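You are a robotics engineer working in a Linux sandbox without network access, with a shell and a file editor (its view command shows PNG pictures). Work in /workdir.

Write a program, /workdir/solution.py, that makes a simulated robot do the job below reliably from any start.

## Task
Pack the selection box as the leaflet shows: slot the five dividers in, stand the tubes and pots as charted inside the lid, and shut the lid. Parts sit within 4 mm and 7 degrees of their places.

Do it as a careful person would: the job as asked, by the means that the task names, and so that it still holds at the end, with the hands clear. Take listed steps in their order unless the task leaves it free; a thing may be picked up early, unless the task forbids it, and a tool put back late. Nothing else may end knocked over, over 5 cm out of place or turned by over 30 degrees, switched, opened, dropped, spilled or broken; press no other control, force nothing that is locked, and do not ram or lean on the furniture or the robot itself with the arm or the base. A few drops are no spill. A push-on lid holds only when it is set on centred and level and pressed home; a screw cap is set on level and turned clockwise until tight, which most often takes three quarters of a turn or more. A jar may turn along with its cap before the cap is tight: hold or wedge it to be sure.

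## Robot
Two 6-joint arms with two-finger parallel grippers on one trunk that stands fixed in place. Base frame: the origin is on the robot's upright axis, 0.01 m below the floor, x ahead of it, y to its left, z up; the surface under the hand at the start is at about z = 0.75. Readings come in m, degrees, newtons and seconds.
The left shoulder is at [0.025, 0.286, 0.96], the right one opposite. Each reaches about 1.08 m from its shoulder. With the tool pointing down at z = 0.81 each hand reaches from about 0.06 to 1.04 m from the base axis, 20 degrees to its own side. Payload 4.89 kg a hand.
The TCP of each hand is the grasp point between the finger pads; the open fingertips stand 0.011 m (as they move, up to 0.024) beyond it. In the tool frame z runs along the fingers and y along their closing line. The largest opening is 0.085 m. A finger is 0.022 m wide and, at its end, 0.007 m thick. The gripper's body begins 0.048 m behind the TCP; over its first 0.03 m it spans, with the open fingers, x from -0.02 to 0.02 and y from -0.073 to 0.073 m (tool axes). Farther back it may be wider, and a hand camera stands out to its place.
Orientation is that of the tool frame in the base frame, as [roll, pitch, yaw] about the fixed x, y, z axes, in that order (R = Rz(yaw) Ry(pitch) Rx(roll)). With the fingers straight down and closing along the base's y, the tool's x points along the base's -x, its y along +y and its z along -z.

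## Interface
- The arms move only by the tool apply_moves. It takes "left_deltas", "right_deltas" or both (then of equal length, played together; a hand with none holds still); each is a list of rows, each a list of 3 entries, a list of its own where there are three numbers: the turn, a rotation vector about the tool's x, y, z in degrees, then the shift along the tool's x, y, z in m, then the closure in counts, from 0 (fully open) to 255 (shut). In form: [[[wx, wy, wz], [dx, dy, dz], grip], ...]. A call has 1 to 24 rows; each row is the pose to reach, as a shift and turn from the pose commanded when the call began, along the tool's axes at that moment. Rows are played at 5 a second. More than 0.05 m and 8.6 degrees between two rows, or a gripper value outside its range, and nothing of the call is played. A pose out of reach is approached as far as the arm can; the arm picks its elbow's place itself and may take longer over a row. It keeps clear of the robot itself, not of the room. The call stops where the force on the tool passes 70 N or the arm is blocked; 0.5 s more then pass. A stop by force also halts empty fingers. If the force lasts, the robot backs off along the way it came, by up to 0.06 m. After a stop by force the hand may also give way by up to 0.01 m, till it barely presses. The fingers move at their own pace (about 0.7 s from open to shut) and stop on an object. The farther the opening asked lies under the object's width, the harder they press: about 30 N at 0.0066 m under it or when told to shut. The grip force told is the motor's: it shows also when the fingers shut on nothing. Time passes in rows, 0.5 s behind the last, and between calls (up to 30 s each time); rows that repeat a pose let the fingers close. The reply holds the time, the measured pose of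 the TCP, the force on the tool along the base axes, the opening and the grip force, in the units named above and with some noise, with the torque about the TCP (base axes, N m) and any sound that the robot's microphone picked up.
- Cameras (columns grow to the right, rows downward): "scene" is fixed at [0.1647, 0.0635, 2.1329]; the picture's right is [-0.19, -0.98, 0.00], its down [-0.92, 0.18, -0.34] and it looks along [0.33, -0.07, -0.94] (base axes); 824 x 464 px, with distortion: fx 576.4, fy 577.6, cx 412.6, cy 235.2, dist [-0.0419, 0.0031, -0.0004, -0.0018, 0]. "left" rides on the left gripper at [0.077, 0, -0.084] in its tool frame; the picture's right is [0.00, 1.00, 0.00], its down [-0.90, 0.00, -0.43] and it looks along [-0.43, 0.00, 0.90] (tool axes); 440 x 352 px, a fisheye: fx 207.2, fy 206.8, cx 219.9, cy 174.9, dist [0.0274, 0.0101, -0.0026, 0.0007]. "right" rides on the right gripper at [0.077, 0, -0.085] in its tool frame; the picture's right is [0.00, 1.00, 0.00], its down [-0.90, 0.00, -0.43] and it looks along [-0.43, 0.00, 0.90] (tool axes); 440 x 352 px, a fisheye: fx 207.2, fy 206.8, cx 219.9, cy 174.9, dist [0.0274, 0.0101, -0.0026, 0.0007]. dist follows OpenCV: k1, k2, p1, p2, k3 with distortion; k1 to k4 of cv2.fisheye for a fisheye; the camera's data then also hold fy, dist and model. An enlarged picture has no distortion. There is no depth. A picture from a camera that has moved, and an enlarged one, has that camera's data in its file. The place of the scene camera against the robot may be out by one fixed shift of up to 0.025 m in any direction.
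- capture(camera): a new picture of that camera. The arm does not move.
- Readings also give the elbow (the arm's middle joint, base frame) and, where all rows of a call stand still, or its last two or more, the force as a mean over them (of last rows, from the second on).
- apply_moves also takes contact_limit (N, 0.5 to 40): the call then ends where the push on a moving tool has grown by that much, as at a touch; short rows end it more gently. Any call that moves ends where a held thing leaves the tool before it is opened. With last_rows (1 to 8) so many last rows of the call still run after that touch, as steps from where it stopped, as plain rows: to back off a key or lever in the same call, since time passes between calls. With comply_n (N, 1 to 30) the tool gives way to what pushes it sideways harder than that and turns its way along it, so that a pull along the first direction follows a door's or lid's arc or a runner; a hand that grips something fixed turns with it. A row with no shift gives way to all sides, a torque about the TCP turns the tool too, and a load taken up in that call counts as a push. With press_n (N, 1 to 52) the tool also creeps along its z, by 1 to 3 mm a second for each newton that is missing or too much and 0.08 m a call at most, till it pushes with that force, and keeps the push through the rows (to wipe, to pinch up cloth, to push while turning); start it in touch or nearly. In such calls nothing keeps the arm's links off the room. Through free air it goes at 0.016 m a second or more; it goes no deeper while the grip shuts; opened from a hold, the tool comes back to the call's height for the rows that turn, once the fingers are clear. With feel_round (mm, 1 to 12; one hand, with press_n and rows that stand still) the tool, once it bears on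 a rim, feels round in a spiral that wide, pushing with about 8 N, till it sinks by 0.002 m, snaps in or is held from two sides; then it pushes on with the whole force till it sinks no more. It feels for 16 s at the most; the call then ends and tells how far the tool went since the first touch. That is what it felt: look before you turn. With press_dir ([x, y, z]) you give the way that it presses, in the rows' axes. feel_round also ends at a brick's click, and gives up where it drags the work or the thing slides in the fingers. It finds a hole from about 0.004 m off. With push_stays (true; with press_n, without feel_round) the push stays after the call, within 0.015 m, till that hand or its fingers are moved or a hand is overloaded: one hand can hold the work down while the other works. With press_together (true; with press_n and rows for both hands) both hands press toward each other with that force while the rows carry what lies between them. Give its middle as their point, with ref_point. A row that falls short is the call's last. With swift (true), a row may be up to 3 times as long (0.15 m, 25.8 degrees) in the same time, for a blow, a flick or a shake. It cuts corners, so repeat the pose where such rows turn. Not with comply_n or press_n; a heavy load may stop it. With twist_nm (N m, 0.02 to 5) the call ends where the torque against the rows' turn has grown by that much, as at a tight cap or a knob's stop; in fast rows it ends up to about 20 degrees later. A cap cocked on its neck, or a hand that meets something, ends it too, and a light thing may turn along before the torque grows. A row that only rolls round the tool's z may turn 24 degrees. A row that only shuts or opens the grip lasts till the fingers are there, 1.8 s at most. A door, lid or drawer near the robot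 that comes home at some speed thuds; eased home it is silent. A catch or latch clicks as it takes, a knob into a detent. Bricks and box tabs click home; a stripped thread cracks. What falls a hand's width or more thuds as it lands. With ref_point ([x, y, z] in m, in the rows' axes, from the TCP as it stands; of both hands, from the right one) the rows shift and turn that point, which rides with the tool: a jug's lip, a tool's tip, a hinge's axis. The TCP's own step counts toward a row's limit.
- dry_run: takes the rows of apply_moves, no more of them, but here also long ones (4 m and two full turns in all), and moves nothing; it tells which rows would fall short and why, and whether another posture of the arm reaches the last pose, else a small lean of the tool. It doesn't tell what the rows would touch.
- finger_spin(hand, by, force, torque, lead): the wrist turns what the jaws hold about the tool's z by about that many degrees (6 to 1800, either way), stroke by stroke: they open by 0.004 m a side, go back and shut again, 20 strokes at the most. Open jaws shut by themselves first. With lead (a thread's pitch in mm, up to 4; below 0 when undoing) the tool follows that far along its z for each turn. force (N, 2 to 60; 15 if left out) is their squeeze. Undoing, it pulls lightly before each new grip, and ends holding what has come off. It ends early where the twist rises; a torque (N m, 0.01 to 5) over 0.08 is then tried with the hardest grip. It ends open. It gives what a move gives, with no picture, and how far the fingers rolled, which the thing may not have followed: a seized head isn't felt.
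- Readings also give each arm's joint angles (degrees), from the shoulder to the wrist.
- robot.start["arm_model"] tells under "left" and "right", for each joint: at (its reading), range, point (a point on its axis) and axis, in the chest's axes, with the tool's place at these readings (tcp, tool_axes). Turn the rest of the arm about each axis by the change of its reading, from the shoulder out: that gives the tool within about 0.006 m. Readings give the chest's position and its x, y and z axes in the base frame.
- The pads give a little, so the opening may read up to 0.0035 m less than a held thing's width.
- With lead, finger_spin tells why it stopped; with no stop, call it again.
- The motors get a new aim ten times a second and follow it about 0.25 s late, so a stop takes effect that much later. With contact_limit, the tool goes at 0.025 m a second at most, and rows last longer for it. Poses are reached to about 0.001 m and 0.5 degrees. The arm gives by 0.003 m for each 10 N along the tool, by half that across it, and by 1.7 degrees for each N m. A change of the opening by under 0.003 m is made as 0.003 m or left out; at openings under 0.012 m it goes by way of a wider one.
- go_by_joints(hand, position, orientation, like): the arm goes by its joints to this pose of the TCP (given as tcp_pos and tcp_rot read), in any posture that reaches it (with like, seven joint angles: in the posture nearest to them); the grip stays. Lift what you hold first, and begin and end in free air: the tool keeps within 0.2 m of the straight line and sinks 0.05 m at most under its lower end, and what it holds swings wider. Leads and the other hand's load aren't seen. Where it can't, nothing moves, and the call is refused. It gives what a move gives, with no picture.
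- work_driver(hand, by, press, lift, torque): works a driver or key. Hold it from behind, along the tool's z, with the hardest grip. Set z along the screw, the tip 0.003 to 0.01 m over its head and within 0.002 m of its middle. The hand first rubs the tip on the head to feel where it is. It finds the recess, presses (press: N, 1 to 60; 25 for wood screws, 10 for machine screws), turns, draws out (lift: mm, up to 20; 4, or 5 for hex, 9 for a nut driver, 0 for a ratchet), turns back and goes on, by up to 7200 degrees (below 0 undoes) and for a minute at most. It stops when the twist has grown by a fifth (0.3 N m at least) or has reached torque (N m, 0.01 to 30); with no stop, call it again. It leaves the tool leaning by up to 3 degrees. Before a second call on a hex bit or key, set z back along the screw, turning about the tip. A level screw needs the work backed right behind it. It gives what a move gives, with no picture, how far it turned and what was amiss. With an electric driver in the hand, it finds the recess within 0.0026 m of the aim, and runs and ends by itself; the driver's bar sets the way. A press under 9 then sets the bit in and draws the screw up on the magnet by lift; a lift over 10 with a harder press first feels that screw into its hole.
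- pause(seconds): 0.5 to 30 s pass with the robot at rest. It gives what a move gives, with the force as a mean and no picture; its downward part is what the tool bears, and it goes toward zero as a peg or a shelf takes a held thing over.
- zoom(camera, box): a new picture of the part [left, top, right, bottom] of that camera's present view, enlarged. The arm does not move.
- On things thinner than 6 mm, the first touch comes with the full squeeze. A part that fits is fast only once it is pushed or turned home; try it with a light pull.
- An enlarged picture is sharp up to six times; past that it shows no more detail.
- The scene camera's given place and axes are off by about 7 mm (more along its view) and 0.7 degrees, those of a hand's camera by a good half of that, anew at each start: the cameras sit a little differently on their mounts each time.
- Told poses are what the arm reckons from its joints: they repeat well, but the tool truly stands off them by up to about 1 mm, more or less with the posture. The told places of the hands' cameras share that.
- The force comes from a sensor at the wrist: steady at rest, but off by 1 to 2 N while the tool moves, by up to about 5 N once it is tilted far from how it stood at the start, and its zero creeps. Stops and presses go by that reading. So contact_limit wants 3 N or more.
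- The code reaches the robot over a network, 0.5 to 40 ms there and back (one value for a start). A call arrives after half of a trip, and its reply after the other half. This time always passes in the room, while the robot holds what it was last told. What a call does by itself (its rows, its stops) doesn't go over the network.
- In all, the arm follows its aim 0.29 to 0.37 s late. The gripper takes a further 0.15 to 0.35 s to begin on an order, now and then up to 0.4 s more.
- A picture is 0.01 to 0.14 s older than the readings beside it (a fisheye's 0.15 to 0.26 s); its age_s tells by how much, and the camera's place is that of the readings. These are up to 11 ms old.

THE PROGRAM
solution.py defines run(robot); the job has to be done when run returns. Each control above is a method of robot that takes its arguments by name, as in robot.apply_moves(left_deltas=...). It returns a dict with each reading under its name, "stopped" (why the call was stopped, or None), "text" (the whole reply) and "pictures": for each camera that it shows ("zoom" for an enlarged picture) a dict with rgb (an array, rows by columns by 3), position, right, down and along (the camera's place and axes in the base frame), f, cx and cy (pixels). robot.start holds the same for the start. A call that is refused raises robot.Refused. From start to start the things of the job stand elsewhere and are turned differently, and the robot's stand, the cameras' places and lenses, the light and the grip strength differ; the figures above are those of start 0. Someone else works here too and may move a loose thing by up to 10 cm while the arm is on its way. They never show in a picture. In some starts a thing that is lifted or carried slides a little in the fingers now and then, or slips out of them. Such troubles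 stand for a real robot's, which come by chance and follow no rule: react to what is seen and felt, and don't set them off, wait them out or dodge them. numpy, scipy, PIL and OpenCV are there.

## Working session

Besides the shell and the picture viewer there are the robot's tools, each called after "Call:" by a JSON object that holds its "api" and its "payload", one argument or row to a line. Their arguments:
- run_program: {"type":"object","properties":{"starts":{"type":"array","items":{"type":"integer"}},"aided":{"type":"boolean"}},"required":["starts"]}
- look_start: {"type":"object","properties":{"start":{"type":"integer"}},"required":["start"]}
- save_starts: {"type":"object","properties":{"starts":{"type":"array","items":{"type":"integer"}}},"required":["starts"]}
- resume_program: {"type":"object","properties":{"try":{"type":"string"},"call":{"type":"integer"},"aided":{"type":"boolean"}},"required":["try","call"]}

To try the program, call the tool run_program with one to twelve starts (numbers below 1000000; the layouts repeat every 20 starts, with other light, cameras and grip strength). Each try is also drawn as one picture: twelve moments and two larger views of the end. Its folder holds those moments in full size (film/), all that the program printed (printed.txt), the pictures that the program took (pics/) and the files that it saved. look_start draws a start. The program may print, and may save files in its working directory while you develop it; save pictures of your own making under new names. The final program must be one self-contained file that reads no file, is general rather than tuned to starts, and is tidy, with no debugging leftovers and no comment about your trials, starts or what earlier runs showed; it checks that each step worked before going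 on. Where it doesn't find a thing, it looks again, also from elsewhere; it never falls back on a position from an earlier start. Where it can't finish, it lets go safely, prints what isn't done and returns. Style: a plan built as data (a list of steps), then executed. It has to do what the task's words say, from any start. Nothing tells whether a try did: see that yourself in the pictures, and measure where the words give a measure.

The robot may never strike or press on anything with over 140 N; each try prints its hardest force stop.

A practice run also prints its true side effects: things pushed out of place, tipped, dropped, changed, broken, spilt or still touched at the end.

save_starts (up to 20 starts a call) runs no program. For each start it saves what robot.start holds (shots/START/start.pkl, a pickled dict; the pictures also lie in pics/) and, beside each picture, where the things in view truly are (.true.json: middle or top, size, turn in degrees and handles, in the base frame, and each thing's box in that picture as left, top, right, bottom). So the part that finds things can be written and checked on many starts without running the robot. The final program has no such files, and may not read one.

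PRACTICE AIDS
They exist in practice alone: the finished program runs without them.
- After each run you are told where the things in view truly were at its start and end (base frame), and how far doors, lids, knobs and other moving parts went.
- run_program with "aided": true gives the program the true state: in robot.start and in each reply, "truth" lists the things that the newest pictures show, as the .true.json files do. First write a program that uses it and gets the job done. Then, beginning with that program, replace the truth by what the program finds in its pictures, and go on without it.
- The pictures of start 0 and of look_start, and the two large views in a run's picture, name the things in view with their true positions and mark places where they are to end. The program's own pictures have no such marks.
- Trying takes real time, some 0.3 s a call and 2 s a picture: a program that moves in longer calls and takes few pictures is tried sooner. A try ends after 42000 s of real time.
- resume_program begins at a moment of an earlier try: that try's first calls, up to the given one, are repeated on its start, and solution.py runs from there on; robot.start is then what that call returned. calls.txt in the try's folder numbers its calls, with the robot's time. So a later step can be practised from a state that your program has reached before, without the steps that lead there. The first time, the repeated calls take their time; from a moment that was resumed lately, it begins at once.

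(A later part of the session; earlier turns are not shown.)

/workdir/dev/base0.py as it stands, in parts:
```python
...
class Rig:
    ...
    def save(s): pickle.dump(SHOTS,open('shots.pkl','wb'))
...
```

Call:
{"api": "run_program", "payload": {
  "starts": [220,221,222,223,224,225,226,227,228,229]
}}

```text
start 220: the program ran to its end; ended at 649 s after 393 calls; force stops 0; side effects: none; picture: runs/049_start220/film.png
truly, at the start (base frame, m): selection box middle [0.678, 0.041, 0.76], turned -65.0 degrees; long divider middle [0.593, 0.343, 0.766], turned -50.0 degrees; short divider middle [0.483, 0.331, 0.766], turned 40.0 degrees; short divider middle [0.509, 0.3, 0.766], turned 40.0 degrees; short divider middle [0.535, 0.268, 0.766], turned 40.0 degrees; short divider middle [0.562, 0.237, 0.766], turned 40.0 degrees; green straw tube middle [0.721, -0.143, 0.766], turned -11.0 degrees; purple straw tube middle [0.723, -0.264, 0.766], turned 171.0 degrees; red straw tube middle [0.786, -0.224, 0.766], turned 132.0 degrees; orange straw tube middle [0.503, -0.286, 0.766], turned -143.0 degrees; yellow straw tube middle [0.819, -0.113, 0.766], turned -83.0 degrees; red sherbet pot middle [0.661, -0.216, 0.766], turned -73.0 degrees; orange sherbet pot middle [0.952, -0.147, 0.766], turned -155.0 degrees; yellow sherbet pot middle [0.526, 0.015, 0.766], turned -107.0 degrees; green sherbet pot middle [0.533, 0.133, 0.766], turned -134.0 degrees; purple sherbet pot middle [0.644, -0.15, 0.766], turned 120.0 degrees
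truly, at the end (base frame, m): selection box middle [0.678, 0.04, 0.76], turned -65.0 degrees; long divider middle [0.678, 0.04, 0.762], turned -65.0 degrees; short divider middle [0.648, 0.103, 0.762], turned 25.0 degrees; short divider middle [0.668, 0.062, 0.762], turned 25.0 degrees; short divider middle [0.688, 0.019, 0.762], turned 26.0 degrees; short divider middle [0.708, -0.024, 0.762], turned 26.0 degrees; green straw tube middle [0.659, 0.134, 0.77], turned -16.0 degrees; purple straw tube middle [0.679, 0.092, 0.77], turned 166.0 degrees; red straw tube middle [0.7, 0.049, 0.77], turned 127.0 degrees; orange straw tube middle [0.72, 0.008, 0.77], turned -148.0 degrees; red sherbet pot middle [0.617, 0.114, 0.77], turned -93.0 degrees; yellow sherbet pot middle [0.656, 0.03, 0.77], turned -112.0 degrees; green sherbet pot middle [0.676, -0.013, 0.77], turned -138.0 degrees; purple sherbet pot middle [0.697, -0.055, 0.77], turned 115.0 degrees; teal t-shirt middle [0.49, 0.754, 0.746], its own corners (two of the hem, then the upper outer ends) [[0.266, 0.529, 0.746], [0.202, 0.888, 0.747], [0.567, 1.046, 0.747], [0.663, 0.506, 0.747]], the middle of its top edge [0.71, 0.793, 0.746], 100% lying open
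The box is packed and shut.

start 221: the program ran to its end; ended at 1828 s after 807 calls; force stops 0; side effects: none; picture: runs/049_start221/film.png
truly, at the start (base frame, m): selection box middle [0.779, -0.068, 0.753], turned -94.0 degrees; long divider middle [0.821, 0.214, 0.759], turned -84.0 degrees; short divider middle [0.723, 0.266, 0.759], turned 6.0 degrees; short divider middle [0.727, 0.226, 0.759], turned 6.0 degrees; short divider middle [0.731, 0.185, 0.759], turned 6.0 degrees; short divider middle [0.735, 0.144, 0.759], turned 6.0 degrees; green straw tube middle [0.845, -0.368, 0.759], turned -123.0 degrees; purple straw tube middle [0.649, -0.255, 0.759], turned 81.0 degrees; red straw tube middle [0.844, -0.258, 0.759], turned -89.0 degrees; orange straw tube middle [0.608, -0.327, 0.759], turned -92.0 degrees; yellow straw tube middle [0.924, -0.097, 0.759], turned 116.0 degrees; red sherbet pot middle [0.953, -0.163, 0.759], turned -124.0 degrees; orange sherbet pot middle [0.895, 0.095, 0.759], turned -71.0 degrees; yellow sherbet pot middle [0.992, -0.305, 0.759], turned -71.0 degrees; purple sherbet pot middle [0.653, -0.004, 0.759], turned -83.0 degrees; powder hopper middle [0.814, -0.485, 0.775], turned 0.0 degrees
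truly, at the end (base frame, m): selection box middle [0.779, -0.074, 0.753], turned -95.0 degrees; long divider middle [0.779, -0.074, 0.755], turned -95.0 degrees; short divider middle [0.784, -0.004, 0.755], turned -4.0 degrees; short divider middle [0.777, -0.098, 0.755], turned -5.0 degrees; short divider middle [0.773, -0.145, 0.755], turned -5.0 degrees; green straw tube middle [0.808, 0.017, 0.763], turned -67.0 degrees; purple straw tube middle [0.805, -0.029, 0.763], turned 77.0 degrees; red straw tube middle [0.801, -0.076, 0.763], turned -109.0 degrees; orange straw tube middle [0.798, -0.123, 0.763], turned -97.0 degrees; orange sherbet pot middle [0.758, -0.026, 0.763], turned -90.0 degrees; purple sherbet pot middle [0.746, -0.166, 0.763], turned -92.0 degrees
truly, parts that move: selection box lid turns from 0 (shut) to 112 (open) degrees: 112 at the start, -0 to 125 on the way, -0 at the end
find the tubes and pots: not to be seen: green pot
find the tubes and pots: not to be seen: green pot
find the tubes and pots: not to be seen: green pot
find the tubes and pots: not to be seen: green pot
find the tubes and pots: not to be seen: green pot
find the tubes and pots: not to be seen: green pot
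find the tubes and pots: not to be seen: green pot
slot in short divider 3: the short divider slipped out of the fingers
The box is packed and shut.

start 222: the program ran to its end; ended at 667 s after 403 calls; force stops 0; side effects: none; picture: runs/049_start222/film.png
truly, at the start (base frame, m): selection box middle [0.653, 0.06, 0.754], turned -79.0 degrees; long divider middle [0.547, 0.343, 0.76], turned -53.0 degrees; short divider middle [0.436, 0.336, 0.76], turned 37.0 degrees; short divider middle [0.461, 0.304, 0.76], turned 37.0 degrees; short divider middle [0.486, 0.271, 0.76], turned 37.0 degrees; short divider middle [0.511, 0.239, 0.76], turned 37.0 degrees; green straw tube middle [0.51, -0.242, 0.76], turned -156.0 degrees; purple straw tube middle [0.767, -0.154, 0.76], turned 12.0 degrees; red straw tube middle [0.685, -0.105, 0.76], turned 90.0 degrees; orange straw tube middle [0.644, -0.212, 0.76], turned 16.0 degrees; yellow straw tube middle [0.723, -0.258, 0.76], turned -147.0 degrees; red sherbet pot middle [0.546, -0.176, 0.76], turned -127.0 degrees; yellow sherbet pot middle [0.897, -0.176, 0.76], turned 119.0 degrees; green sherbet pot middle [0.796, -0.21, 0.76], turned 39.0 degrees; purple sherbet pot middle [0.943, -0.229, 0.76], turned -27.0 degrees; divider holder middle [0.498, 0.306, 0.746], turned -53.0 degrees
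truly, at the end (base frame, m): selection box middle [0.65, 0.063, 0.754], turned -79.0 degrees; long divider middle [0.65, 0.063, 0.756], turned -79.0 degrees; short divider middle [0.637, 0.132, 0.756], turned 11.0 degrees; short divider middle [0.646, 0.087, 0.756], turned 11.0 degrees; short divider middle [0.654, 0.041, 0.756], turned 11.0 degrees; short divider middle [0.663, -0.006, 0.756], turned 11.0 degrees; green straw tube middle [0.656, 0.159, 0.764], turned -161.0 degrees; purple straw tube middle [0.664, 0.114, 0.764], turned 22.0 degrees; red straw tube middle [0.673, 0.068, 0.764], turned 85.0 degrees; orange straw tube middle [0.682, 0.021, 0.764], turned 11.0 degrees; yellow straw tube middle [0.691, -0.025, 0.764], turned -167.0 degrees; red sherbet pot middle [0.609, 0.152, 0.764], turned -131.0 degrees; yellow sherbet pot middle [0.627, 0.059, 0.764], turned 114.0 degrees; green sherbet pot middle [0.636, 0.013, 0.764], turned 33.0 degrees; purple sherbet pot middle [0.643, -0.033, 0.764], turned -28.0 degrees; teal t-shirt middle [0.461, 0.706, 0.741], its own corners (two of the hem, then the upper outer ends) [[0.243, 0.475, 0.74], [0.17, 0.833, 0.741], [0.531, 1.0, 0.741], [0.641, 0.462, 0.741]], the middle of its top edge [0.681, 0.751, 0.74], 100% lying open
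truly, parts that move: selection box lid turns from 0 (shut) to 112 (open) degrees: 113.4 at the start, -0 to 114.3 on the way, -0 at the end
The box is packed and shut.

start 223: the program ran to its end; ended at 696 s after 421 calls; force stops 0; side effects: none; picture: runs/049_start223/film.png
truly, at the start (base frame, m): selection box middle [0.627, -0.108, 0.766], turned 3.0 degrees; long divider middle [0.664, 0.139, 0.772], turned -64.0 degrees; short divider middle [0.554, 0.153, 0.772], turned 26.0 degrees; short divider middle [0.572, 0.117, 0.772], turned 26.0 degrees; short divider middle [0.591, 0.08, 0.772], turned 26.0 degrees; short divider middle [0.609, 0.043, 0.772], turned 26.0 degrees; green straw tube middle [0.57, -0.193, 0.772], turned -89.0 degrees; purple straw tube middle [0.764, 0.091, 0.772], turned 180.0 degrees; red straw tube middle [0.834, -0.294, 0.772], turned -168.0 degrees; orange straw tube middle [0.788, -0.206, 0.772], turned -19.0 degrees; yellow straw tube middle [0.887, -0.048, 0.772], turned -90.0 degrees; red sherbet pot middle [0.649, -0.367, 0.771], turned 158.0 degrees; orange sherbet pot middle [0.68, -0.224, 0.771], turned -35.0 degrees; yellow sherbet pot middle [0.587, -0.311, 0.771], turned 95.0 degrees; green sherbet pot middle [0.794, -0.397, 0.771], turned 162.0 degrees; purple sherbet pot middle [0.855, -0.173, 0.771], turned -115.0 degrees
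truly, at the end (base frame, m): selection box middle [0.628, -0.106, 0.766], turned 3.0 degrees; long divider middle [0.628, -0.106, 0.768], turned 3.0 degrees; short divider middle [0.557, -0.109, 0.768], turned 93.0 degrees; short divider middle [0.604, -0.107, 0.768], turned 93.0 degrees; short divider middle [0.651, -0.105, 0.768], turned 93.0 degrees; short divider middle [0.698, -0.102, 0.768], turned 92.0 degrees; green straw tube middle [0.533, -0.087, 0.776], turned -87.0 degrees; purple straw tube middle [0.579, -0.085, 0.776], turned -178.0 degrees; red straw tube middle [0.626, -0.081, 0.776], turned -165.0 degrees; orange straw tube middle [0.673, -0.08, 0.776], turned -17.0 degrees; yellow straw tube middle [0.721, -0.077, 0.776], turned -102.0 degrees; red sherbet pot middle [0.535, -0.134, 0.775], turned 161.0 degrees; orange sherbet pot middle [0.582, -0.132, 0.775], turned -33.0 degrees; yellow sherbet pot middle [0.628, -0.129, 0.775], turned 99.0 degrees; green sherbet pot middle [0.675, -0.127, 0.775], turned 151.0 degrees; purple sherbet pot middle [0.722, -0.125, 0.775], turned -113.0 degrees
The box is packed and shut.

start 224: the program ran to its end; ended at 710 s after 418 calls; force stops 0; side effects: none; picture: runs/049_start224/film.png
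truly, at the start (base frame, m): selection box middle [0.497, 0.032, 0.746], turned -1.0 degrees; long divider middle [0.716, 0.283, 0.752], turned -63.0 degrees; short divider middle [0.606, 0.295, 0.752], turned 27.0 degrees; short divider middle [0.625, 0.259, 0.752], turned 27.0 degrees; short divider middle [0.644, 0.223, 0.752], turned 27.0 degrees; short divider middle [0.662, 0.186, 0.752], turned 27.0 degrees; green straw tube middle [0.614, -0.132, 0.752], turned -76.0 degrees; purple straw tube middle [0.837, -0.226, 0.752], turned 83.0 degrees; red straw tube middle [0.746, -0.204, 0.752], turned -165.0 degrees; orange straw tube middle [0.534, -0.346, 0.752], turned 107.0 degrees; yellow straw tube middle [0.531, -0.192, 0.752], turned 159.0 degrees; red sherbet pot middle [0.67, -0.179, 0.752], turned -73.0 degrees; orange sherbet pot middle [0.924, -0.207, 0.752], turned 64.0 degrees; yellow sherbet pot middle [0.696, -0.008, 0.752], turned 121.0 degrees; green sherbet pot middle [0.818, -0.104, 0.752], turned -122.0 degrees; purple sherbet pot middle [0.718, -0.083, 0.752], turned 7.0 degrees
truly, at the end (base frame, m): selection box middle [0.498, 0.032, 0.746], turned -1.0 degrees; long divider middle [0.498, 0.032, 0.748], turned -1.0 degrees; short divider middle [0.428, 0.034, 0.748], turned 89.0 degrees; short divider middle [0.475, 0.033, 0.748], turned 89.0 degrees; short divider middle [0.522, 0.032, 0.748], turned 89.0 degrees; short divider middle [0.569, 0.031, 0.748], turned 89.0 degrees; green straw tube middle [0.405, 0.057, 0.756], turned -78.0 degrees; purple straw tube middle [0.452, 0.057, 0.756], turned 89.0 degrees; red straw tube middle [0.498, 0.056, 0.756], turned -166.0 degrees; orange straw tube middle [0.546, 0.055, 0.756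], turned 106.0 degrees; yellow straw tube middle [0.593, 0.053, 0.756], turned 157.0 degrees; red sherbet pot middle [0.405, 0.011, 0.756], turned -75.0 degrees; orange sherbet pot middle [0.451, 0.011, 0.756], turned 63.0 degrees; yellow sherbet pot middle [0.498, 0.009, 0.756], turned 120.0 degrees; green sherbet pot middle [0.545, 0.007, 0.756], turned -124.0 degrees; purple sherbet pot middle [0.591, 0.008, 0.756], turned 5.0 degrees
The box is packed and shut.

start 225: the program ran to its end; ended at 784 s after 447 calls; force stops 0; side effects: none; picture: runs/049_start225/film.png
truly, at the start (base frame, m): selection box middle [0.588, 0.04, 0.757], turned -57.0 degrees; long divider middle [0.703, 0.314, 0.763], turned -71.0 degrees; short divider middle [0.597, 0.342, 0.763], turned 19.0 degrees; short divider middle [0.61, 0.303, 0.763], turned 19.0 degrees; short divider middle [0.623, 0.264, 0.763], turned 19.0 degrees; short divider middle [0.636, 0.226, 0.763], turned 19.0 degrees; green straw tube middle [0.789, -0.209, 0.763], turned 162.0 degrees; purple straw tube middle [0.802, -0.003, 0.763], turned 89.0 degrees; red straw tube middle [0.588, -0.244, 0.763], turned 23.0 degrees; orange straw tube middle [0.81, -0.059, 0.763], turned -88.0 degrees; yellow straw tube middle [0.581, -0.141, 0.763], turned -83.0 degrees; red sherbet pot middle [0.94, -0.142, 0.762], turned -6.0 degrees; orange sherbet pot middle [0.89, -0.245, 0.762], turned -124.0 degrees; yellow sherbet pot middle [0.775, -0.15, 0.762], turned -87.0 degrees; green sherbet pot middle [0.738, 0.002, 0.762], turned 21.0 degrees; purple sherbet pot middle [0.713, -0.236, 0.762], turned -93.0 degrees
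truly, at the end (base frame, m): selection box middle [0.588, 0.039, 0.757], turned -57.0 degrees; long divider middle [0.588, 0.039, 0.759], turned -57.0 degrees; short divider middle [0.55, 0.098, 0.759], turned 33.0 degrees; short divider middle [0.575, 0.058, 0.759], turned 33.0 degrees; short divider middle [0.6, 0.019, 0.759], turned 33.0 degrees; short divider middle [0.626, -0.02, 0.759], turned 33.0 degrees; green straw tube middle [0.556, 0.13, 0.767], turned 120.0 degrees; purple straw tube middle [0.583, 0.09, 0.767], turned 92.0 degrees; red straw tube middle [0.608, 0.051, 0.767], turned 27.0 degrees; orange straw tube middle [0.633, 0.012, 0.767], turned -84.0 degrees; yellow straw tube middle [0.658, -0.028, 0.767], turned -79.0 degrees; orange sherbet pot middle [0.543, 0.066, 0.766], turned -122.0 degrees; yellow sherbet pot middle [0.569, 0.026, 0.766], turned -84.0 degrees; purple sherbet pot middle [0.619, -0.053, 0.766], turned -90.0 degrees; teal t-shirt middle [0.579, 0.706, 0.743], its own corners (two of the hem, then the upper outer ends) [[0.337, 0.501, 0.742], [0.304, 0.864, 0.743], [0.681, 0.991, 0.743], [0.73, 0.444, 0.743]], the middle of its top edge [0.802, 0.726, 0.742], 100% lying open
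fill cell 1 of the front row: the red pot slipped out of the fingers
The box is packed and shut.

start 226: the program ran to its end; ended at 651 s after 395 calls; force stops 0; side effects: none; picture: runs/049_start226/film.png
truly, at the start (base frame, m): selection box middle [0.622, 0.04, 0.747], turned 95.0 degrees; long divider middle [0.709, 0.317, 0.753], turned -88.0 degrees; short divider middle [0.615, 0.375, 0.753], turned 2.0 degrees; short divider middle [0.616, 0.334, 0.753], turned 2.0 degrees; short divider middle [0.618, 0.293, 0.753], turned 2.0 degrees; short divider middle [0.619, 0.252, 0.753], turned 2.0 degrees; green straw tube middle [0.759, 0.081, 0.753], turned 18.0 degrees; purple straw tube middle [0.664, -0.223, 0.753], turned -103.0 degrees; red straw tube middle [0.84, 0.027, 0.753], turned 32.0 degrees; orange straw tube middle [0.73, -0.294, 0.753], turned -142.0 degrees; yellow straw tube middle [0.663, -0.299, 0.753], turned 111.0 degrees; red sherbet pot middle [0.832, -0.27, 0.753], turned -103.0 degrees; orange sherbet pot middle [0.556, -0.22, 0.753], turned 64.0 degrees; yellow sherbet pot middle [0.725, -0.078, 0.753], turned -14.0 degrees; green sherbet pot middle [0.771, -0.137, 0.753], turned -117.0 degrees; purple sherbet pot middle [0.462, -0.046, 0.753], turned -176.0 degrees
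truly, at the end (base frame, m): selection box middle [0.621, 0.04, 0.747], turned 95.0 degrees; long divider middle [0.621, 0.04, 0.749], turned -85.0 degrees; short divider middle [0.627, -0.031, 0.749], turned 5.0 degrees; short divider middle [0.623, 0.016, 0.749], turned 5.0 degrees; short divider middle [0.619, 0.063, 0.749], turned 5.0 degrees; short divider middle [0.615, 0.11, 0.749], turned 5.0 degrees; green straw tube middle [0.605, -0.056, 0.757], turned 23.0 degrees; purple straw tube middle [0.602, -0.009, 0.757], turned -99.0 degrees; red straw tube middle [0.598, 0.037, 0.757], turned 36.0 degrees; orange straw tube middle [0.594, 0.084, 0.757], turned -168.0 degrees; yellow straw tube middle [0.591, 0.13, 0.757], turned 85.0 degrees; red sherbet pot middle [0.652, -0.052, 0.757], turned -98.0 degrees; orange sherbet pot middle [0.649, -0.005, 0.757], turned 68.0 degrees; yellow sherbet pot middle [0.644, 0.042, 0.757], turned -9.0 degrees; green sherbet pot middle [0.64, 0.088, 0.757], turned -111.0 degrees; purple sherbet pot middle [0.638, 0.135, 0.757], turned -142.0 degrees
The box is packed and shut.

start 227: the program ran to its end; ended at 698 s after 409 calls; force stops 0; side effects: none; picture: runs/049_start227/film.png
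truly, at the start (base frame, m): selection box middle [0.741, 0.078, 0.76], turned -76.0 degrees; long divider middle [0.734, 0.396, 0.766], turned -48.0 degrees; short divider middle [0.625, 0.38, 0.766], turned 42.0 degrees; short divider middle [0.653, 0.349, 0.766], turned 42.0 degrees; short divider middle [0.68, 0.319, 0.766], turned 42.0 degrees; short divider middle [0.708, 0.289, 0.766], turned 42.0 degrees; green straw tube middle [0.739, -0.255, 0.766], turned -80.0 degrees; purple straw tube middle [0.968, 0.051, 0.766], turned -138.0 degrees; red straw tube middle [0.812, -0.184, 0.766], turned -161.0 degrees; orange straw tube middle [0.718, -0.102, 0.766], turned 133.0 degrees; yellow straw tube middle [0.916, -0.039, 0.766], turned 127.0 degrees; red sherbet pot middle [0.66, -0.097, 0.765], turned -88.0 degrees; orange sherbet pot middle [0.871, 0.057, 0.765], turned 27.0 degrees; yellow sherbet pot middle [1.016, -0.083, 0.765], turned -92.0 degrees; green sherbet pot middle [0.636, 0.072, 0.765], turned 79.0 degrees; purple sherbet pot middle [0.856, -0.133, 0.765], turned 79.0 degrees
truly, at the end (base frame, m): selection box middle [0.742, 0.078, 0.76], turned -76.0 degrees; long divider middle [0.742, 0.078, 0.762], turned -77.0 degrees; short divider middle [0.726, 0.146, 0.762], turned 14.0 degrees; short divider middle [0.737, 0.101, 0.762], turned 14.0 degrees; short divider middle [0.747, 0.055, 0.762], turned 14.0 degrees; short divider middle [0.759, 0.01, 0.762], turned 14.0 degrees; green straw tube middle [0.744, 0.175, 0.77], turned -36.0 degrees; purple straw tube middle [0.754, 0.129, 0.77], turned -107.0 degrees; red straw tube middle [0.765, 0.083, 0.77], turned -163.0 degrees; orange straw tube middle [0.777, 0.038, 0.77],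 turned 131.0 degrees; red sherbet pot middle [0.697, 0.164, 0.769], turned -89.0 degrees; yellow sherbet pot middle [0.719, 0.073, 0.769], turned -64.0 degrees; green sherbet pot middle [0.73, 0.027, 0.769], turned 77.0 degrees; purple sherbet pot middle [0.742, -0.019, 0.769], turned 78.0 degrees; teal t-shirt middle [0.542, 0.755, 0.746], its own corners (two of the hem, then the upper outer ends) [[0.338, 0.512, 0.746], [0.244, 0.865, 0.747], [0.595, 1.053, 0.747], [0.736, 0.522, 0.747]], the middle of its top edge [0.759, 0.813, 0.746], 100% lying open
The box is packed and shut.

start 228: the program ran to its end; ended at 740 s after 427 calls; force stops 0; side effects: none; picture: runs/049_start228/film.png
truly, at the start (base frame, m): selection box middle [0.715, 0.085, 0.76], turned 53.0 degrees; long divider middle [0.896, 0.349, 0.766], turned -104.0 degrees; short divider middle [0.821, 0.431, 0.766], turned -14.0 degrees; short divider middle [0.812, 0.391, 0.766], turned -14.0 degrees; short divider middle [0.802, 0.351, 0.766], turned -14.0 degrees; short divider middle [0.793, 0.311, 0.766], turned -14.0 degrees; green straw tube middle [0.697, -0.139, 0.766], turned -140.0 degrees; purple straw tube middle [0.978, -0.187, 0.766], turned 177.0 degrees; red straw tube middle [0.977, -0.239, 0.766], turned 177.0 degrees; orange straw tube middle [0.755, -0.159, 0.766], turned 20.0 degrees; yellow straw tube middle [0.783, -0.214, 0.766], turned -104.0 degrees; red sherbet pot middle [0.589, -0.1, 0.765], turned -173.0 degrees; orange sherbet pot middle [0.602, -0.243, 0.765], turned -124.0 degrees; yellow sherbet pot middle [0.859, -0.154, 0.765], turned 170.0 degrees; green sherbet pot middle [0.89, -0.09, 0.765], turned -33.0 degrees; purple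 sherbet pot middle [0.865, -0.007, 0.765], turned -105.0 degrees
truly, at the end (base frame, m): selection box middle [0.714, 0.085, 0.76], turned 53.0 degrees; long divider middle [0.714, 0.086, 0.762], turned -127.0 degrees; short divider middle [0.7, 0.067, 0.762], turned -37.0 degrees; short divider middle [0.728, 0.104, 0.762], turned -37.0 degrees; short divider middle [0.756, 0.142, 0.762], turned -37.0 degrees; green straw tube middle [0.638, 0.025, 0.77], turned -147.0 degrees; orange straw tube middle [0.723, 0.137, 0.77], turned 43.0 degrees; yellow straw tube middle [0.752, 0.174, 0.77], turned -95.0 degrees; red sherbet pot middle [0.677, -0.004, 0.769], turned -179.0 degrees; orange sherbet pot middle [0.704, 0.033, 0.769], turned -116.0 degrees; yellow sherbet pot middle [0.733, 0.072, 0.769], turned 163.0 degrees
The box is packed and shut.

start 229: the program ran to its end; ended at 664 s after 404 calls; force stops 0; side effects: none; picture: runs/049_start229/film.png
truly, at the start (base frame, m): selection box middle [0.753, -0.046, 0.748], turned -87.0 degrees; long divider middle [0.792, 0.223, 0.754], turned -89.0 degrees; short divider middle [0.699, 0.283, 0.754], turned 1.0 degrees; short divider middle [0.699, 0.242, 0.754], turned 1.0 degrees; short divider middle [0.7, 0.201, 0.754], turned 1.0 degrees; short divider middle [0.701, 0.16, 0.754], turned 1.0 degrees; green straw tube middle [0.916, -0.297, 0.754], turned 115.0 degrees; purple straw tube middle [0.547, -0.317, 0.754], turned 8.0 degrees; red straw tube middle [0.543, -0.001, 0.754], turned 141.0 degrees; orange straw tube middle [0.648, -0.178, 0.754], turned -149.0 degrees; yellow straw tube middle [0.658, -0.268, 0.754], turned -26.0 degrees; red sherbet pot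 middle [0.943, -0.182, 0.753], turned -76.0 degrees; orange sherbet pot middle [0.57, -0.154, 0.753], turned 54.0 degrees; yellow sherbet pot middle [0.82, -0.224, 0.753], turned 77.0 degrees; green sherbet pot middle [0.728, -0.227, 0.753], turned -18.0 degrees; purple sherbet pot middle [0.826, -0.284, 0.753], turned 62.0 degrees
truly, at the end (base frame, m): selection box middle [0.753, -0.046, 0.748], turned -87.0 degrees; long divider middle [0.753, -0.046, 0.75], turned -87.0 degrees; short divider middle [0.75, 0.024, 0.75], turned 3.0 degrees; short divider middle [0.753, -0.022, 0.75], turned 3.0 degrees; short divider middle [0.754, -0.069, 0.75], turned 3.0 degrees; short divider middle [0.756, -0.116, 0.75], turned 3.0 degrees; green straw tube middle [0.773, 0.049, 0.758], turned 118.0 degrees; purple straw tube middle [0.775, 0.002, 0.758], turned -5.0 degrees; red straw tube middle [0.777, -0.044, 0.758], turned 143.0 degrees; orange straw tube middle [0.779, -0.091, 0.758], turned -146.0 degrees; yellow straw tube middle [0.781, -0.138, 0.758], turned -24.0 degrees; orange sherbet pot middle [0.728, 0.0, 0.757], turned 56.0 degrees; yellow sherbet pot middle [0.729, -0.047, 0.757], turned 64.0 degrees; green sherbet pot middle [0.733, -0.094, 0.757], turned -14.0 degrees; purple sherbet pot middle [0.735, -0.14, 0.757], turned 64.0 degrees
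The box is packed and shut.
```

```bash
cd /workdir && ls runs | tail -15 && ls runs/049_start220 && ls runs/049_start220/film | tail -5 && ls runs/049_start220/pics | tail -5 && cat build.sh && wc -l src/* solution.py
```

```text
046_start129
046_start133
046_start198
047_start124
048_start124
049_start220
049_start221
049_start222
049_start223
049_start224
049_start225
049_start226
049_start227
049_start228
049_start229
calls.txt
film
film.png
pics
printed.txt
solution.py
07_252s.png
08_314s.png
09_434s.png
10_542s.png
11_649s.png
424_zoom.png
427_zoom.json
427_zoom.png
439_zoom.json
439_zoom.png
#!/bin/bash
cd /workdir
if [ "$1" = final ]; then cat src/*.py | grep -v '^ *dbg(' > solution.py
else cat src/*.py $1 dev/rec.py > solution.py; fi
cat src/*.py > dev/sol.py; echo '
def true_off(*a): return None
def dbg(*a):
    with np.printoptions(precision=4, suppress=True, linewidth=200): print(*[("%.4g" % x) if isinstance(x, float) else x for x in a])' >> dev/sol.py
python3 -m py_compile solution.py
   172 src/10_geometry.py
   331 src/20_vision.py
   204 src/30_arm.py
   226 src/40_parts.py
   222 src/50_bench.py
   303 src/60_survey.py
   662 src/70_pack.py
  2087 solution.py
  4207 total
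```

```bash
cd /workdir && cat runs/049_start221/printed.txt | head -60; grep -n "def find\b\|def find(\|def find_sweets\|slant" src/*.py
```

```text
find the tubes and pots: not to be seen: green pot
find the tubes and pots: not to be seen: green pot
find the tubes and pots: not to be seen: green pot
find the tubes and pots: not to be seen: green pot
find the tubes and pots: not to be seen: green pot
find the tubes and pots: not to be seen: green pot
find the tubes and pots: not to be seen: green pot
slot in short divider 3: the short divider slipped out of the fingers
The box is packed and shut.
src/40_parts.py:174:        """Aslant by its cap or its body, or by its ends: for one that lies, or stands far off."""
src/50_bench.py:187:        """Clear poses from which to look at the points: (tool pose, slant of the view, which show)."""
src/50_bench.py:189:        for heading, tilt, slant, far in itertools.product(range(0, 360, 30), (-25, 0, 18, 35), (8, 22), ranges):
src/50_bench.py:190:            sight = apply(turn("y", -slant), (0, 0, far)) + arm.camera[:3, 3]
src/50_bench.py:191:            options.append((shift(*middle) @ pointing(heading, tilt) @ shift(*-sight), abs(tilt + slant)))
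src/50_bench.py:195:        for pose, slant in itertools.compress(options, clear):
src/50_bench.py:197:            yield pose, slant, arm.lens.sees(points, screens)
src/50_bench.py:199:    def look_at(self, points, ranges, screens=None, arms=None, weights=None, slant=0, unlike=(), over=0.0):
src/50_bench.py:206:            for pose, view_slant, seen in self.viewpoints(arm, points, ranges, screens or self.screens()):
src/50_bench.py:211:                cost = (10 * (1 - weights[seen].sum() / weights.sum()) + abs(view_slant - slant) / 40 - 6 * apart
src/60_survey.py:60:        _, view = self.look_at(points, (0.42, 0.5, 0.58), slant=30)
src/60_survey.py:111:        options = [(pose, seen.mean() - slant / 400) for pose, slant, seen
src/60_survey.py:144:        _, view = self.look_at(apply(lid, surround(marks, 0.01)), (0.28, 0.36), screens=rim, slant=50)
src/60_survey.py:232:                                       slant=40 if views else 0, unlike=views)
src/60_survey.py:273:    def find(self, parts, near, spread):
src/60_survey.py:281:        slant = 35 * lost       # from right above, a tube on its cap or a card on its edge hardly shows
src/60_survey.py:286:            _, view = self.look_at(places[group], (0.33, 0.42), fixtures, weights=odds[group], slant=slant, over=0.2)
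src/60_survey.py:299:    def find_sweets(self):
src/70_pack.py:5:# Ways up from a part: how far the hand first goes aside, how far its rise then slants, and
src/70_pack.py:46:        for yaw, (aside, slant, backs) in itertools.product(part.yaws, ways):
src/70_pack.py:54:                lift = 0.05 * (rise + math.tan(math.radians(slant)) * across + backs * lean)
src/70_pack.py:55:                cost = (abs(slant) + slope(-along)) / 30 + 3 * abs(closing[2]) + 30 * norm(knee)
src/70_pack.py:568:        _, view = self.look_at(points, (0.26, 0.32), shut, slant=45)
```

```bash
cd /workdir && python3 -c "
from PIL import Image
import glob
ims=[]
for s in range(220,230):
    f=sorted(glob.glob(f'runs/049_start{s}/film/*.png'))[-1]
    im=Image.open(f).convert('RGB'); print(f, im.size)
    ims.append(im.resize((520,int(520*im.size[1]/im.size[0]))))
w,h=ims[0].size
m=Image.new('RGB',(w*4,h*3))
for i,im in enumerate(ims): m.paste(im,((i%4)*w,(i//4)*h))
m.save('/tmp/m.png')
"; sed -n 160,303p src/60_survey.py; sed -n 150,222p src/50_bench.py
```

```text
runs/049_start220/film/11_649s.png (640, 400)
runs/049_start221/film/11_1828s.png (640, 400)
runs/049_start222/film/11_667s.png (640, 400)
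runs/049_start223/film/11_696s.png (640, 400)
runs/049_start224/film/11_710s.png (640, 400)
runs/049_start225/film/11_784s.png (640, 400)
runs/049_start226/film/11_651s.png (640, 400)
runs/049_start227/film/11_698s.png (640, 400)
runs/049_start228/film/11_740s.png (640, 400)
runs/049_start229/film/11_664s.png (640, 400)
        if fit.share < 0.5:
            self.holder, self.overviews = None, []
            raise Trouble("the divider holder is not where it seemed to be")

        def filled(yaw):
            self.holder = fit.pose @ turn("z", yaw)
            top = lattice(np.linspace(-0.04, 0.04, 30), [0], [DIVIDER_HEIGHT])
            return sum(is_pale(view.colours(apply(seat, top))).mean() for seat in self.seats())
        dbg('filled', [round(filled(y), 2) for y in range(0, 360, 90)])
        self.holder = fit.pose @ turn("z", max(range(0, 360, 90), key=filled))
        for divider, seat in zip(self.dividers, self.seats()):
            divider.pose = seat
        self.scan(view)

    def track_holder(self, views):
        """Brings the light holder's place, and that of the dividers in it, up to date if the views show it."""
        fit = fit_outline(views, [HOLDER_SHAPE], self.holder, (0.01, 0.01, 0, 0, 0, 5), 0.02, self.screens())
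        dbg('track_holder', apply(inverse(self.holder), fit.pose[:3, 3]) * 1e3, angle(self.holder, fit.pose), fit.share, fit.count)
        if fit.share > 0.5 and fit.count > 80:
            for one in self.dividers:
                if one.pose is not None and not one.packed and not one.fallen:
                    one.pose = fit.pose @ inverse(self.holder) @ one.pose
            self.holder = fit.pose

    def scan(self, view):
        """Updates the loose sweets from a view; returns those that it shows standing."""
        fits, screens = {}, self.screens(*self.parts)
        for kind, colour, point in cap_candidates(view, self.table + 0.0435):
            sweet = self.sweets[kind, colour]
            if sweet.packed or sweet.fallen or self.holding(sweet) or not view.sees([point], screens)[0]:
                continue
            fit = fit_outline([view], sweet.shapes, shift(*point[:2], self.ground(point)),
                              (0.004, 0.004, 0, 0, 0, 0), 0.005, screens)
            dbg('  cand', sweet.name, fit.pose[:3, 3], fit.share, fit.count)
            if fit.share > 0.45 and fit.count > (fits[sweet].count if sweet in fits else 45):
                fits[sweet] = fit
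        for sweet, fit in fits.items():
            sweet.pose = fit.pose @ turn("z", 0 if sweet.pose is None else yaw_of(sweet.pose))
        return list(fits)

    def refit(self, view, part, reach=0.003):
        """Corrects a part's place on the level from a view; returns whether it showed there."""
        about = shift(*(part.pose @ part.middle)[:3, 3]) @ turn("z", yaw_of(part.pose))
        freedom = np.array([reach, reach, 0, 0, 0, 1.5])
        if slope(part.pose[:3, 2]) < 5:     # a cap shows no turn, and a divider's edge hardly its ends
            freedom[0 if isinstance(part, Divider) else 5] = 0
        fit = fit_outline([view], part.shapes, part.pose, freedom, reach, self.screens(part), about)
        dbg('refit', part.name, (fit.pose - part.pose)[:2, 3] * 1e3, fit.share, fit.count, 'TRUE', true_off(part, fit.pose))
        shown = fit.share > 0.33 and fit.count > 25
        if shown:
            part.pose = fit.pose
        return shown

    def silhouette(self, view, part):
        match = part.colour_test(view.smooth)
        if isinstance(part, Divider):       # in the box and on the holder nothing else is pale
            inside = Solid(self.box, (0.004 - BOX_X, 0.004 - BOX_Y, 0.004), (BOX_X - 0.004, BOX_Y - 0.004, 0.028))
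            for backdrop in (inside, Solid(self.holder, (-0.076, -0.076, 0.003), (0.076, 0.076, 0.005))):
                match |= is_pale(view.smooth) & np.isfinite(backdrop.entry(view.eye, view.rays()))
        elif part.name in IS_FADED:
            match |= IS_FADED[part.name](view.smooth)
        unlike = [other for other in self.parts if other.colour_test is not part.colour_test]
        unlike += ["table", "box", "next job"] + ["holder"] * (part.colour_test is not IS_COLOUR["orange"])
        return Silhouette(view, match, self.table, self.solids(part, "next job"), self.solids(part, *unlike))

    def locate(self, part, near):
        """Works out how a part lies near a point from three views, and again if it is at their edge."""
        size = np.ptp(part.skin[:, :3], axis=0).max()
        for _ in range(2):
            points, views, telling = surround(surround([near], size / 3), 0.015 + size / 4), [], []
            while len(telling) < 3 and len(views) < 3 + len(telling):
                _, view = self.look_at(points, (0.2 + size / 3, 0.34), self.solids("table", "holder"),
                                       slant=40 if views else 0, unlike=views)
                views.append(view)
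                self.scan(view)
                if len(self.silhouette(view, part).patches(near[2], 5e-5)):     # else something may hide it
                    telling.append(view)
            self.track_holder(views)
            pose = self.pose_in(telling if len(telling) > 2 else views, part, near)
            if pose is None or norm((pose @ part.middle)[:2, 3] - near[:2]) < 0.05:
                break
            near = (pose @ part.middle)[:3, 3]
        part.pose = pose

    def pose_in(self, views, part, near):
        """The pose near a point in which the views show the part, or None."""
        silhouettes = [self.silhouette(view, part) for view in views]
        grid = lattice(*[np.arange(-0.08, 0.08, 0.004) + x for x in near[:2]], self.table + np.arange(0, 0.07, 0.004))
        votes = sum(one.view.at(one.view.project(grid.reshape(-1, 18, 3)), cv2.blur(np.float32(one.mask), (15, 15)))
                    for one in silhouettes).ravel().astype(float) ** 4 + 1e-9
        chance = np.random.default_rng(0)
        guesses = np.array([shift(*middle) @ turn("z", chance.uniform(0, 360))
                            @ turn("y", chance.choice((0, 0, chance.uniform(-70, 70))))
                            @ turn("x", chance.choice((0, 90, 90, 180, chance.uniform(0, 180))))
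                            for middle in chance.choice(grid, 2500, p=votes / votes.sum())]) @ inverse(part.middle)
        pose, support = match_silhouettes(silhouettes, part.skin, guesses, self.table + BOX_FLOOR * self.over_box(near))
        dbg('LOCATE', part.name, support * 1e6, slope(pose[:3, 2]), 'TRUE', true_off(part, pose))
        if isinstance(part, Sweet):         # turned about its axis so that its x points up
            pose = pose @ turn("z", math.degrees(math.atan2(pose[2, 1], pose[2, 0])))
            if self.over_box(near):         # half hidden, but with nothing to mistake for it
                return pose if support > 6e-5 else None
        return part.confirm(views, pose, self.screens(part)) if support > 2e-4 else None

    def try_patches(self, part, views, near, tried):
        """Looks closely at the next two patches of a part's colour: it may lie there, or be half hidden."""
        patches = [patch for view in views for patch in self.silhouette(view, part).patches(self.table + 0.02, 1.5e-4)]
        fresh = (patch for patch in sorted(patches, key=lambda point: norm(point - near))
                 if part.pose is None and all(norm(patch - other) > 0.03 for other in tried))
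        for patch in itertools.islice(fresh, 2):
            dbg('patch', part.name, patch[:2])
            tried.append(patch)
            self.locate(part, patch)

    def find(self, parts, near, spread):
        """Looks over the bench, outward from a point, till each of the parts has been seen."""
        places = bench_grid(self.table + 0.03, 0.03, (0.33, 1.15), (-0.6, 0.65)).reshape(-1, 3)
        fixtures = self.screens("box", *self.parts)
        places = places[np.min([solid.gap(places) for solid in fixtures], 0) > 0.01]
        odds, views, tried = np.exp(-norm((places - near)[:, :2]) / spread), [], {part: [] for part in parts}
        close = norm(places[:, None] - places) < 0.16
        lost = any(part.last_seen is not None for part in parts)
        slant = 35 * lost       # from right above, a tube on its cap or a card on its edge hardly shows
        for look in range(14):
            if all(part.pose is not None for part in parts):
                return
            group = close[(close @ odds).argmax()]
            _, view = self.look_at(places[group], (0.33, 0.42), fixtures, weights=odds[group], slant=slant, over=0.2)
            views.append(view)
            self.scan(view)
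            shown = view.sees(surround(places, 0.015), fixtures).reshape(len(places), -1)
            odds[shown.all(1)] *= 0.01
            odds[group] *= 0.5
            for part in parts:
                if part.pose is None and (lost or look > 5):
                    self.try_patches(part, views, near, tried[part])
        missing = [part.name for part in parts if part.pose is None]
        if missing:
            raise Trouble("not to be seen: " + ", ".join(missing))

    def find_sweets(self):
        self.find(list(self.sweets.values()), self.box[:3, 3] + (0, -0.15, 0), 0.15)
        self.home = self.box
        self.landmarks = np.vstack([[part.pose[:3, 3] for part in self.parts], self.box_points()])
        self.claim(surround(self.landmarks, 0.065))
            wanted = np.min([np.minimum(0.024, gap + 0.15 * norm(rows[:, :3, 3] - end[:3, 3])) - 0.002
                             for gap, end in zip(end_gaps, (start, goal))], 0)
            gaps = self.gaps(arm, rows, body, solids)
            slack = (gaps - wanted).min()
            if slack > best[0] and (gaps >= np.minimum(wanted, 0.003)).all():
                best = (slack, stops)
            if slack >= 0:
                break
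        return best[1]

    def travel(self, arm, goal):
        way = self.way_to(arm, goal)
        if way is None:
            raise Trouble(f"no clear way for the {arm.name} hand")
        if way:
            arm.move(*way)

    def park(self, arm):
        rest = shift(0.33, 0.64 * arm.side, NOMINAL_TABLE + 0.34) @ pointing(30 * arm.side)
        if distance(arm.aim, rest) > 0.02:
            self.travel(arm, rest)

    def go(self, arm, goal):
        """Takes the hand to the goal, with the other arm out of the way."""
        self.park(self.other(arm))
        self.travel(arm, goal)

    def come_near(self, arm, goal):
        """Takes the hand to the goal unless it is close to it already."""
        if distance(arm.aim, goal) > 0.01 or angle(arm.aim, goal) > 5:
            self.go(arm, goal)
            arm.settle()

    def other(self, arm):
        return self.arms[1 - self.arms.index(arm)]

    def viewpoints(self, arm, points, ranges, screens):
        """Clear poses from which to look at the points: (tool pose, slant of the view, which show)."""
        middle, options = (points.min(0) + points.max(0)) / 2, []
        for heading, tilt, slant, far in itertools.product(range(0, 360, 30), (-25, 0, 18, 35), (8, 22), ranges):
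            sight = apply(turn("y", -slant), (0, 0, far)) + arm.camera[:3, 3]
            options.append((shift(*middle) @ pointing(heading, tilt) @ shift(*-sight), abs(tilt + slant)))
        body, poses = arm.body(), [pose for pose, _ in options]
        clear = self.clearance(arm, poses, body, self.solids()) > 0.04
        clear &= arm.posture(poses)[0] < MAX_SPAN - 0.008
        for pose, slant in itertools.compress(options, clear):
            arm.lens.pose, arm.lens.screen = pose @ arm.camera, moved_balls(pose, body[:-1])
            yield pose, slant, arm.lens.sees(points, screens)

    def look_at(self, points, ranges, screens=None, arms=None, weights=None, slant=0, unlike=(), over=0.0):
        """Brings the best placed camera to where it sees most of the points, from another side
        than the views 'unlike' and with the hand at least 'over' the bench; returns the arm and its view."""
        weights = np.ones(len(points)) if weights is None else weights
        middle, choices = points.mean(0), []
        for arm in arms or self.arms:
            parks_a_load = self.other(arm).load is not None
            for pose, view_slant, seen in self.viewpoints(arm, points, ranges, screens or self.screens()):
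                if pose[2, 3] < self.table + over:
                    continue
                side = unit((pose @ arm.camera)[:3, 3] - middle)
                apart = min([norm(side - unit(view.eye - middle)) for view in unlike] + [0.8])
                cost = (10 * (1 - weights[seen].sum() / weights.sum()) + abs(view_slant - slant) / 40 - 6 * apart
                        + distance(arm.aim, pose) + angle(arm.aim, pose) / 200 + 3 * parks_a_load)
                choices.append((cost, arm, pose))
        if not choices:
            raise Trouble("no camera can be brought there")
        _, arm, pose = min(choices, key=lambda choice: choice[0])
        self.go(arm, pose)
        return arm, arm.picture(surround(points, 0.025))


def surround(points, margin):
    return (np.asarray(points)[:, None] + circle(margin, 0, 8)).reshape(-1, 3)
```

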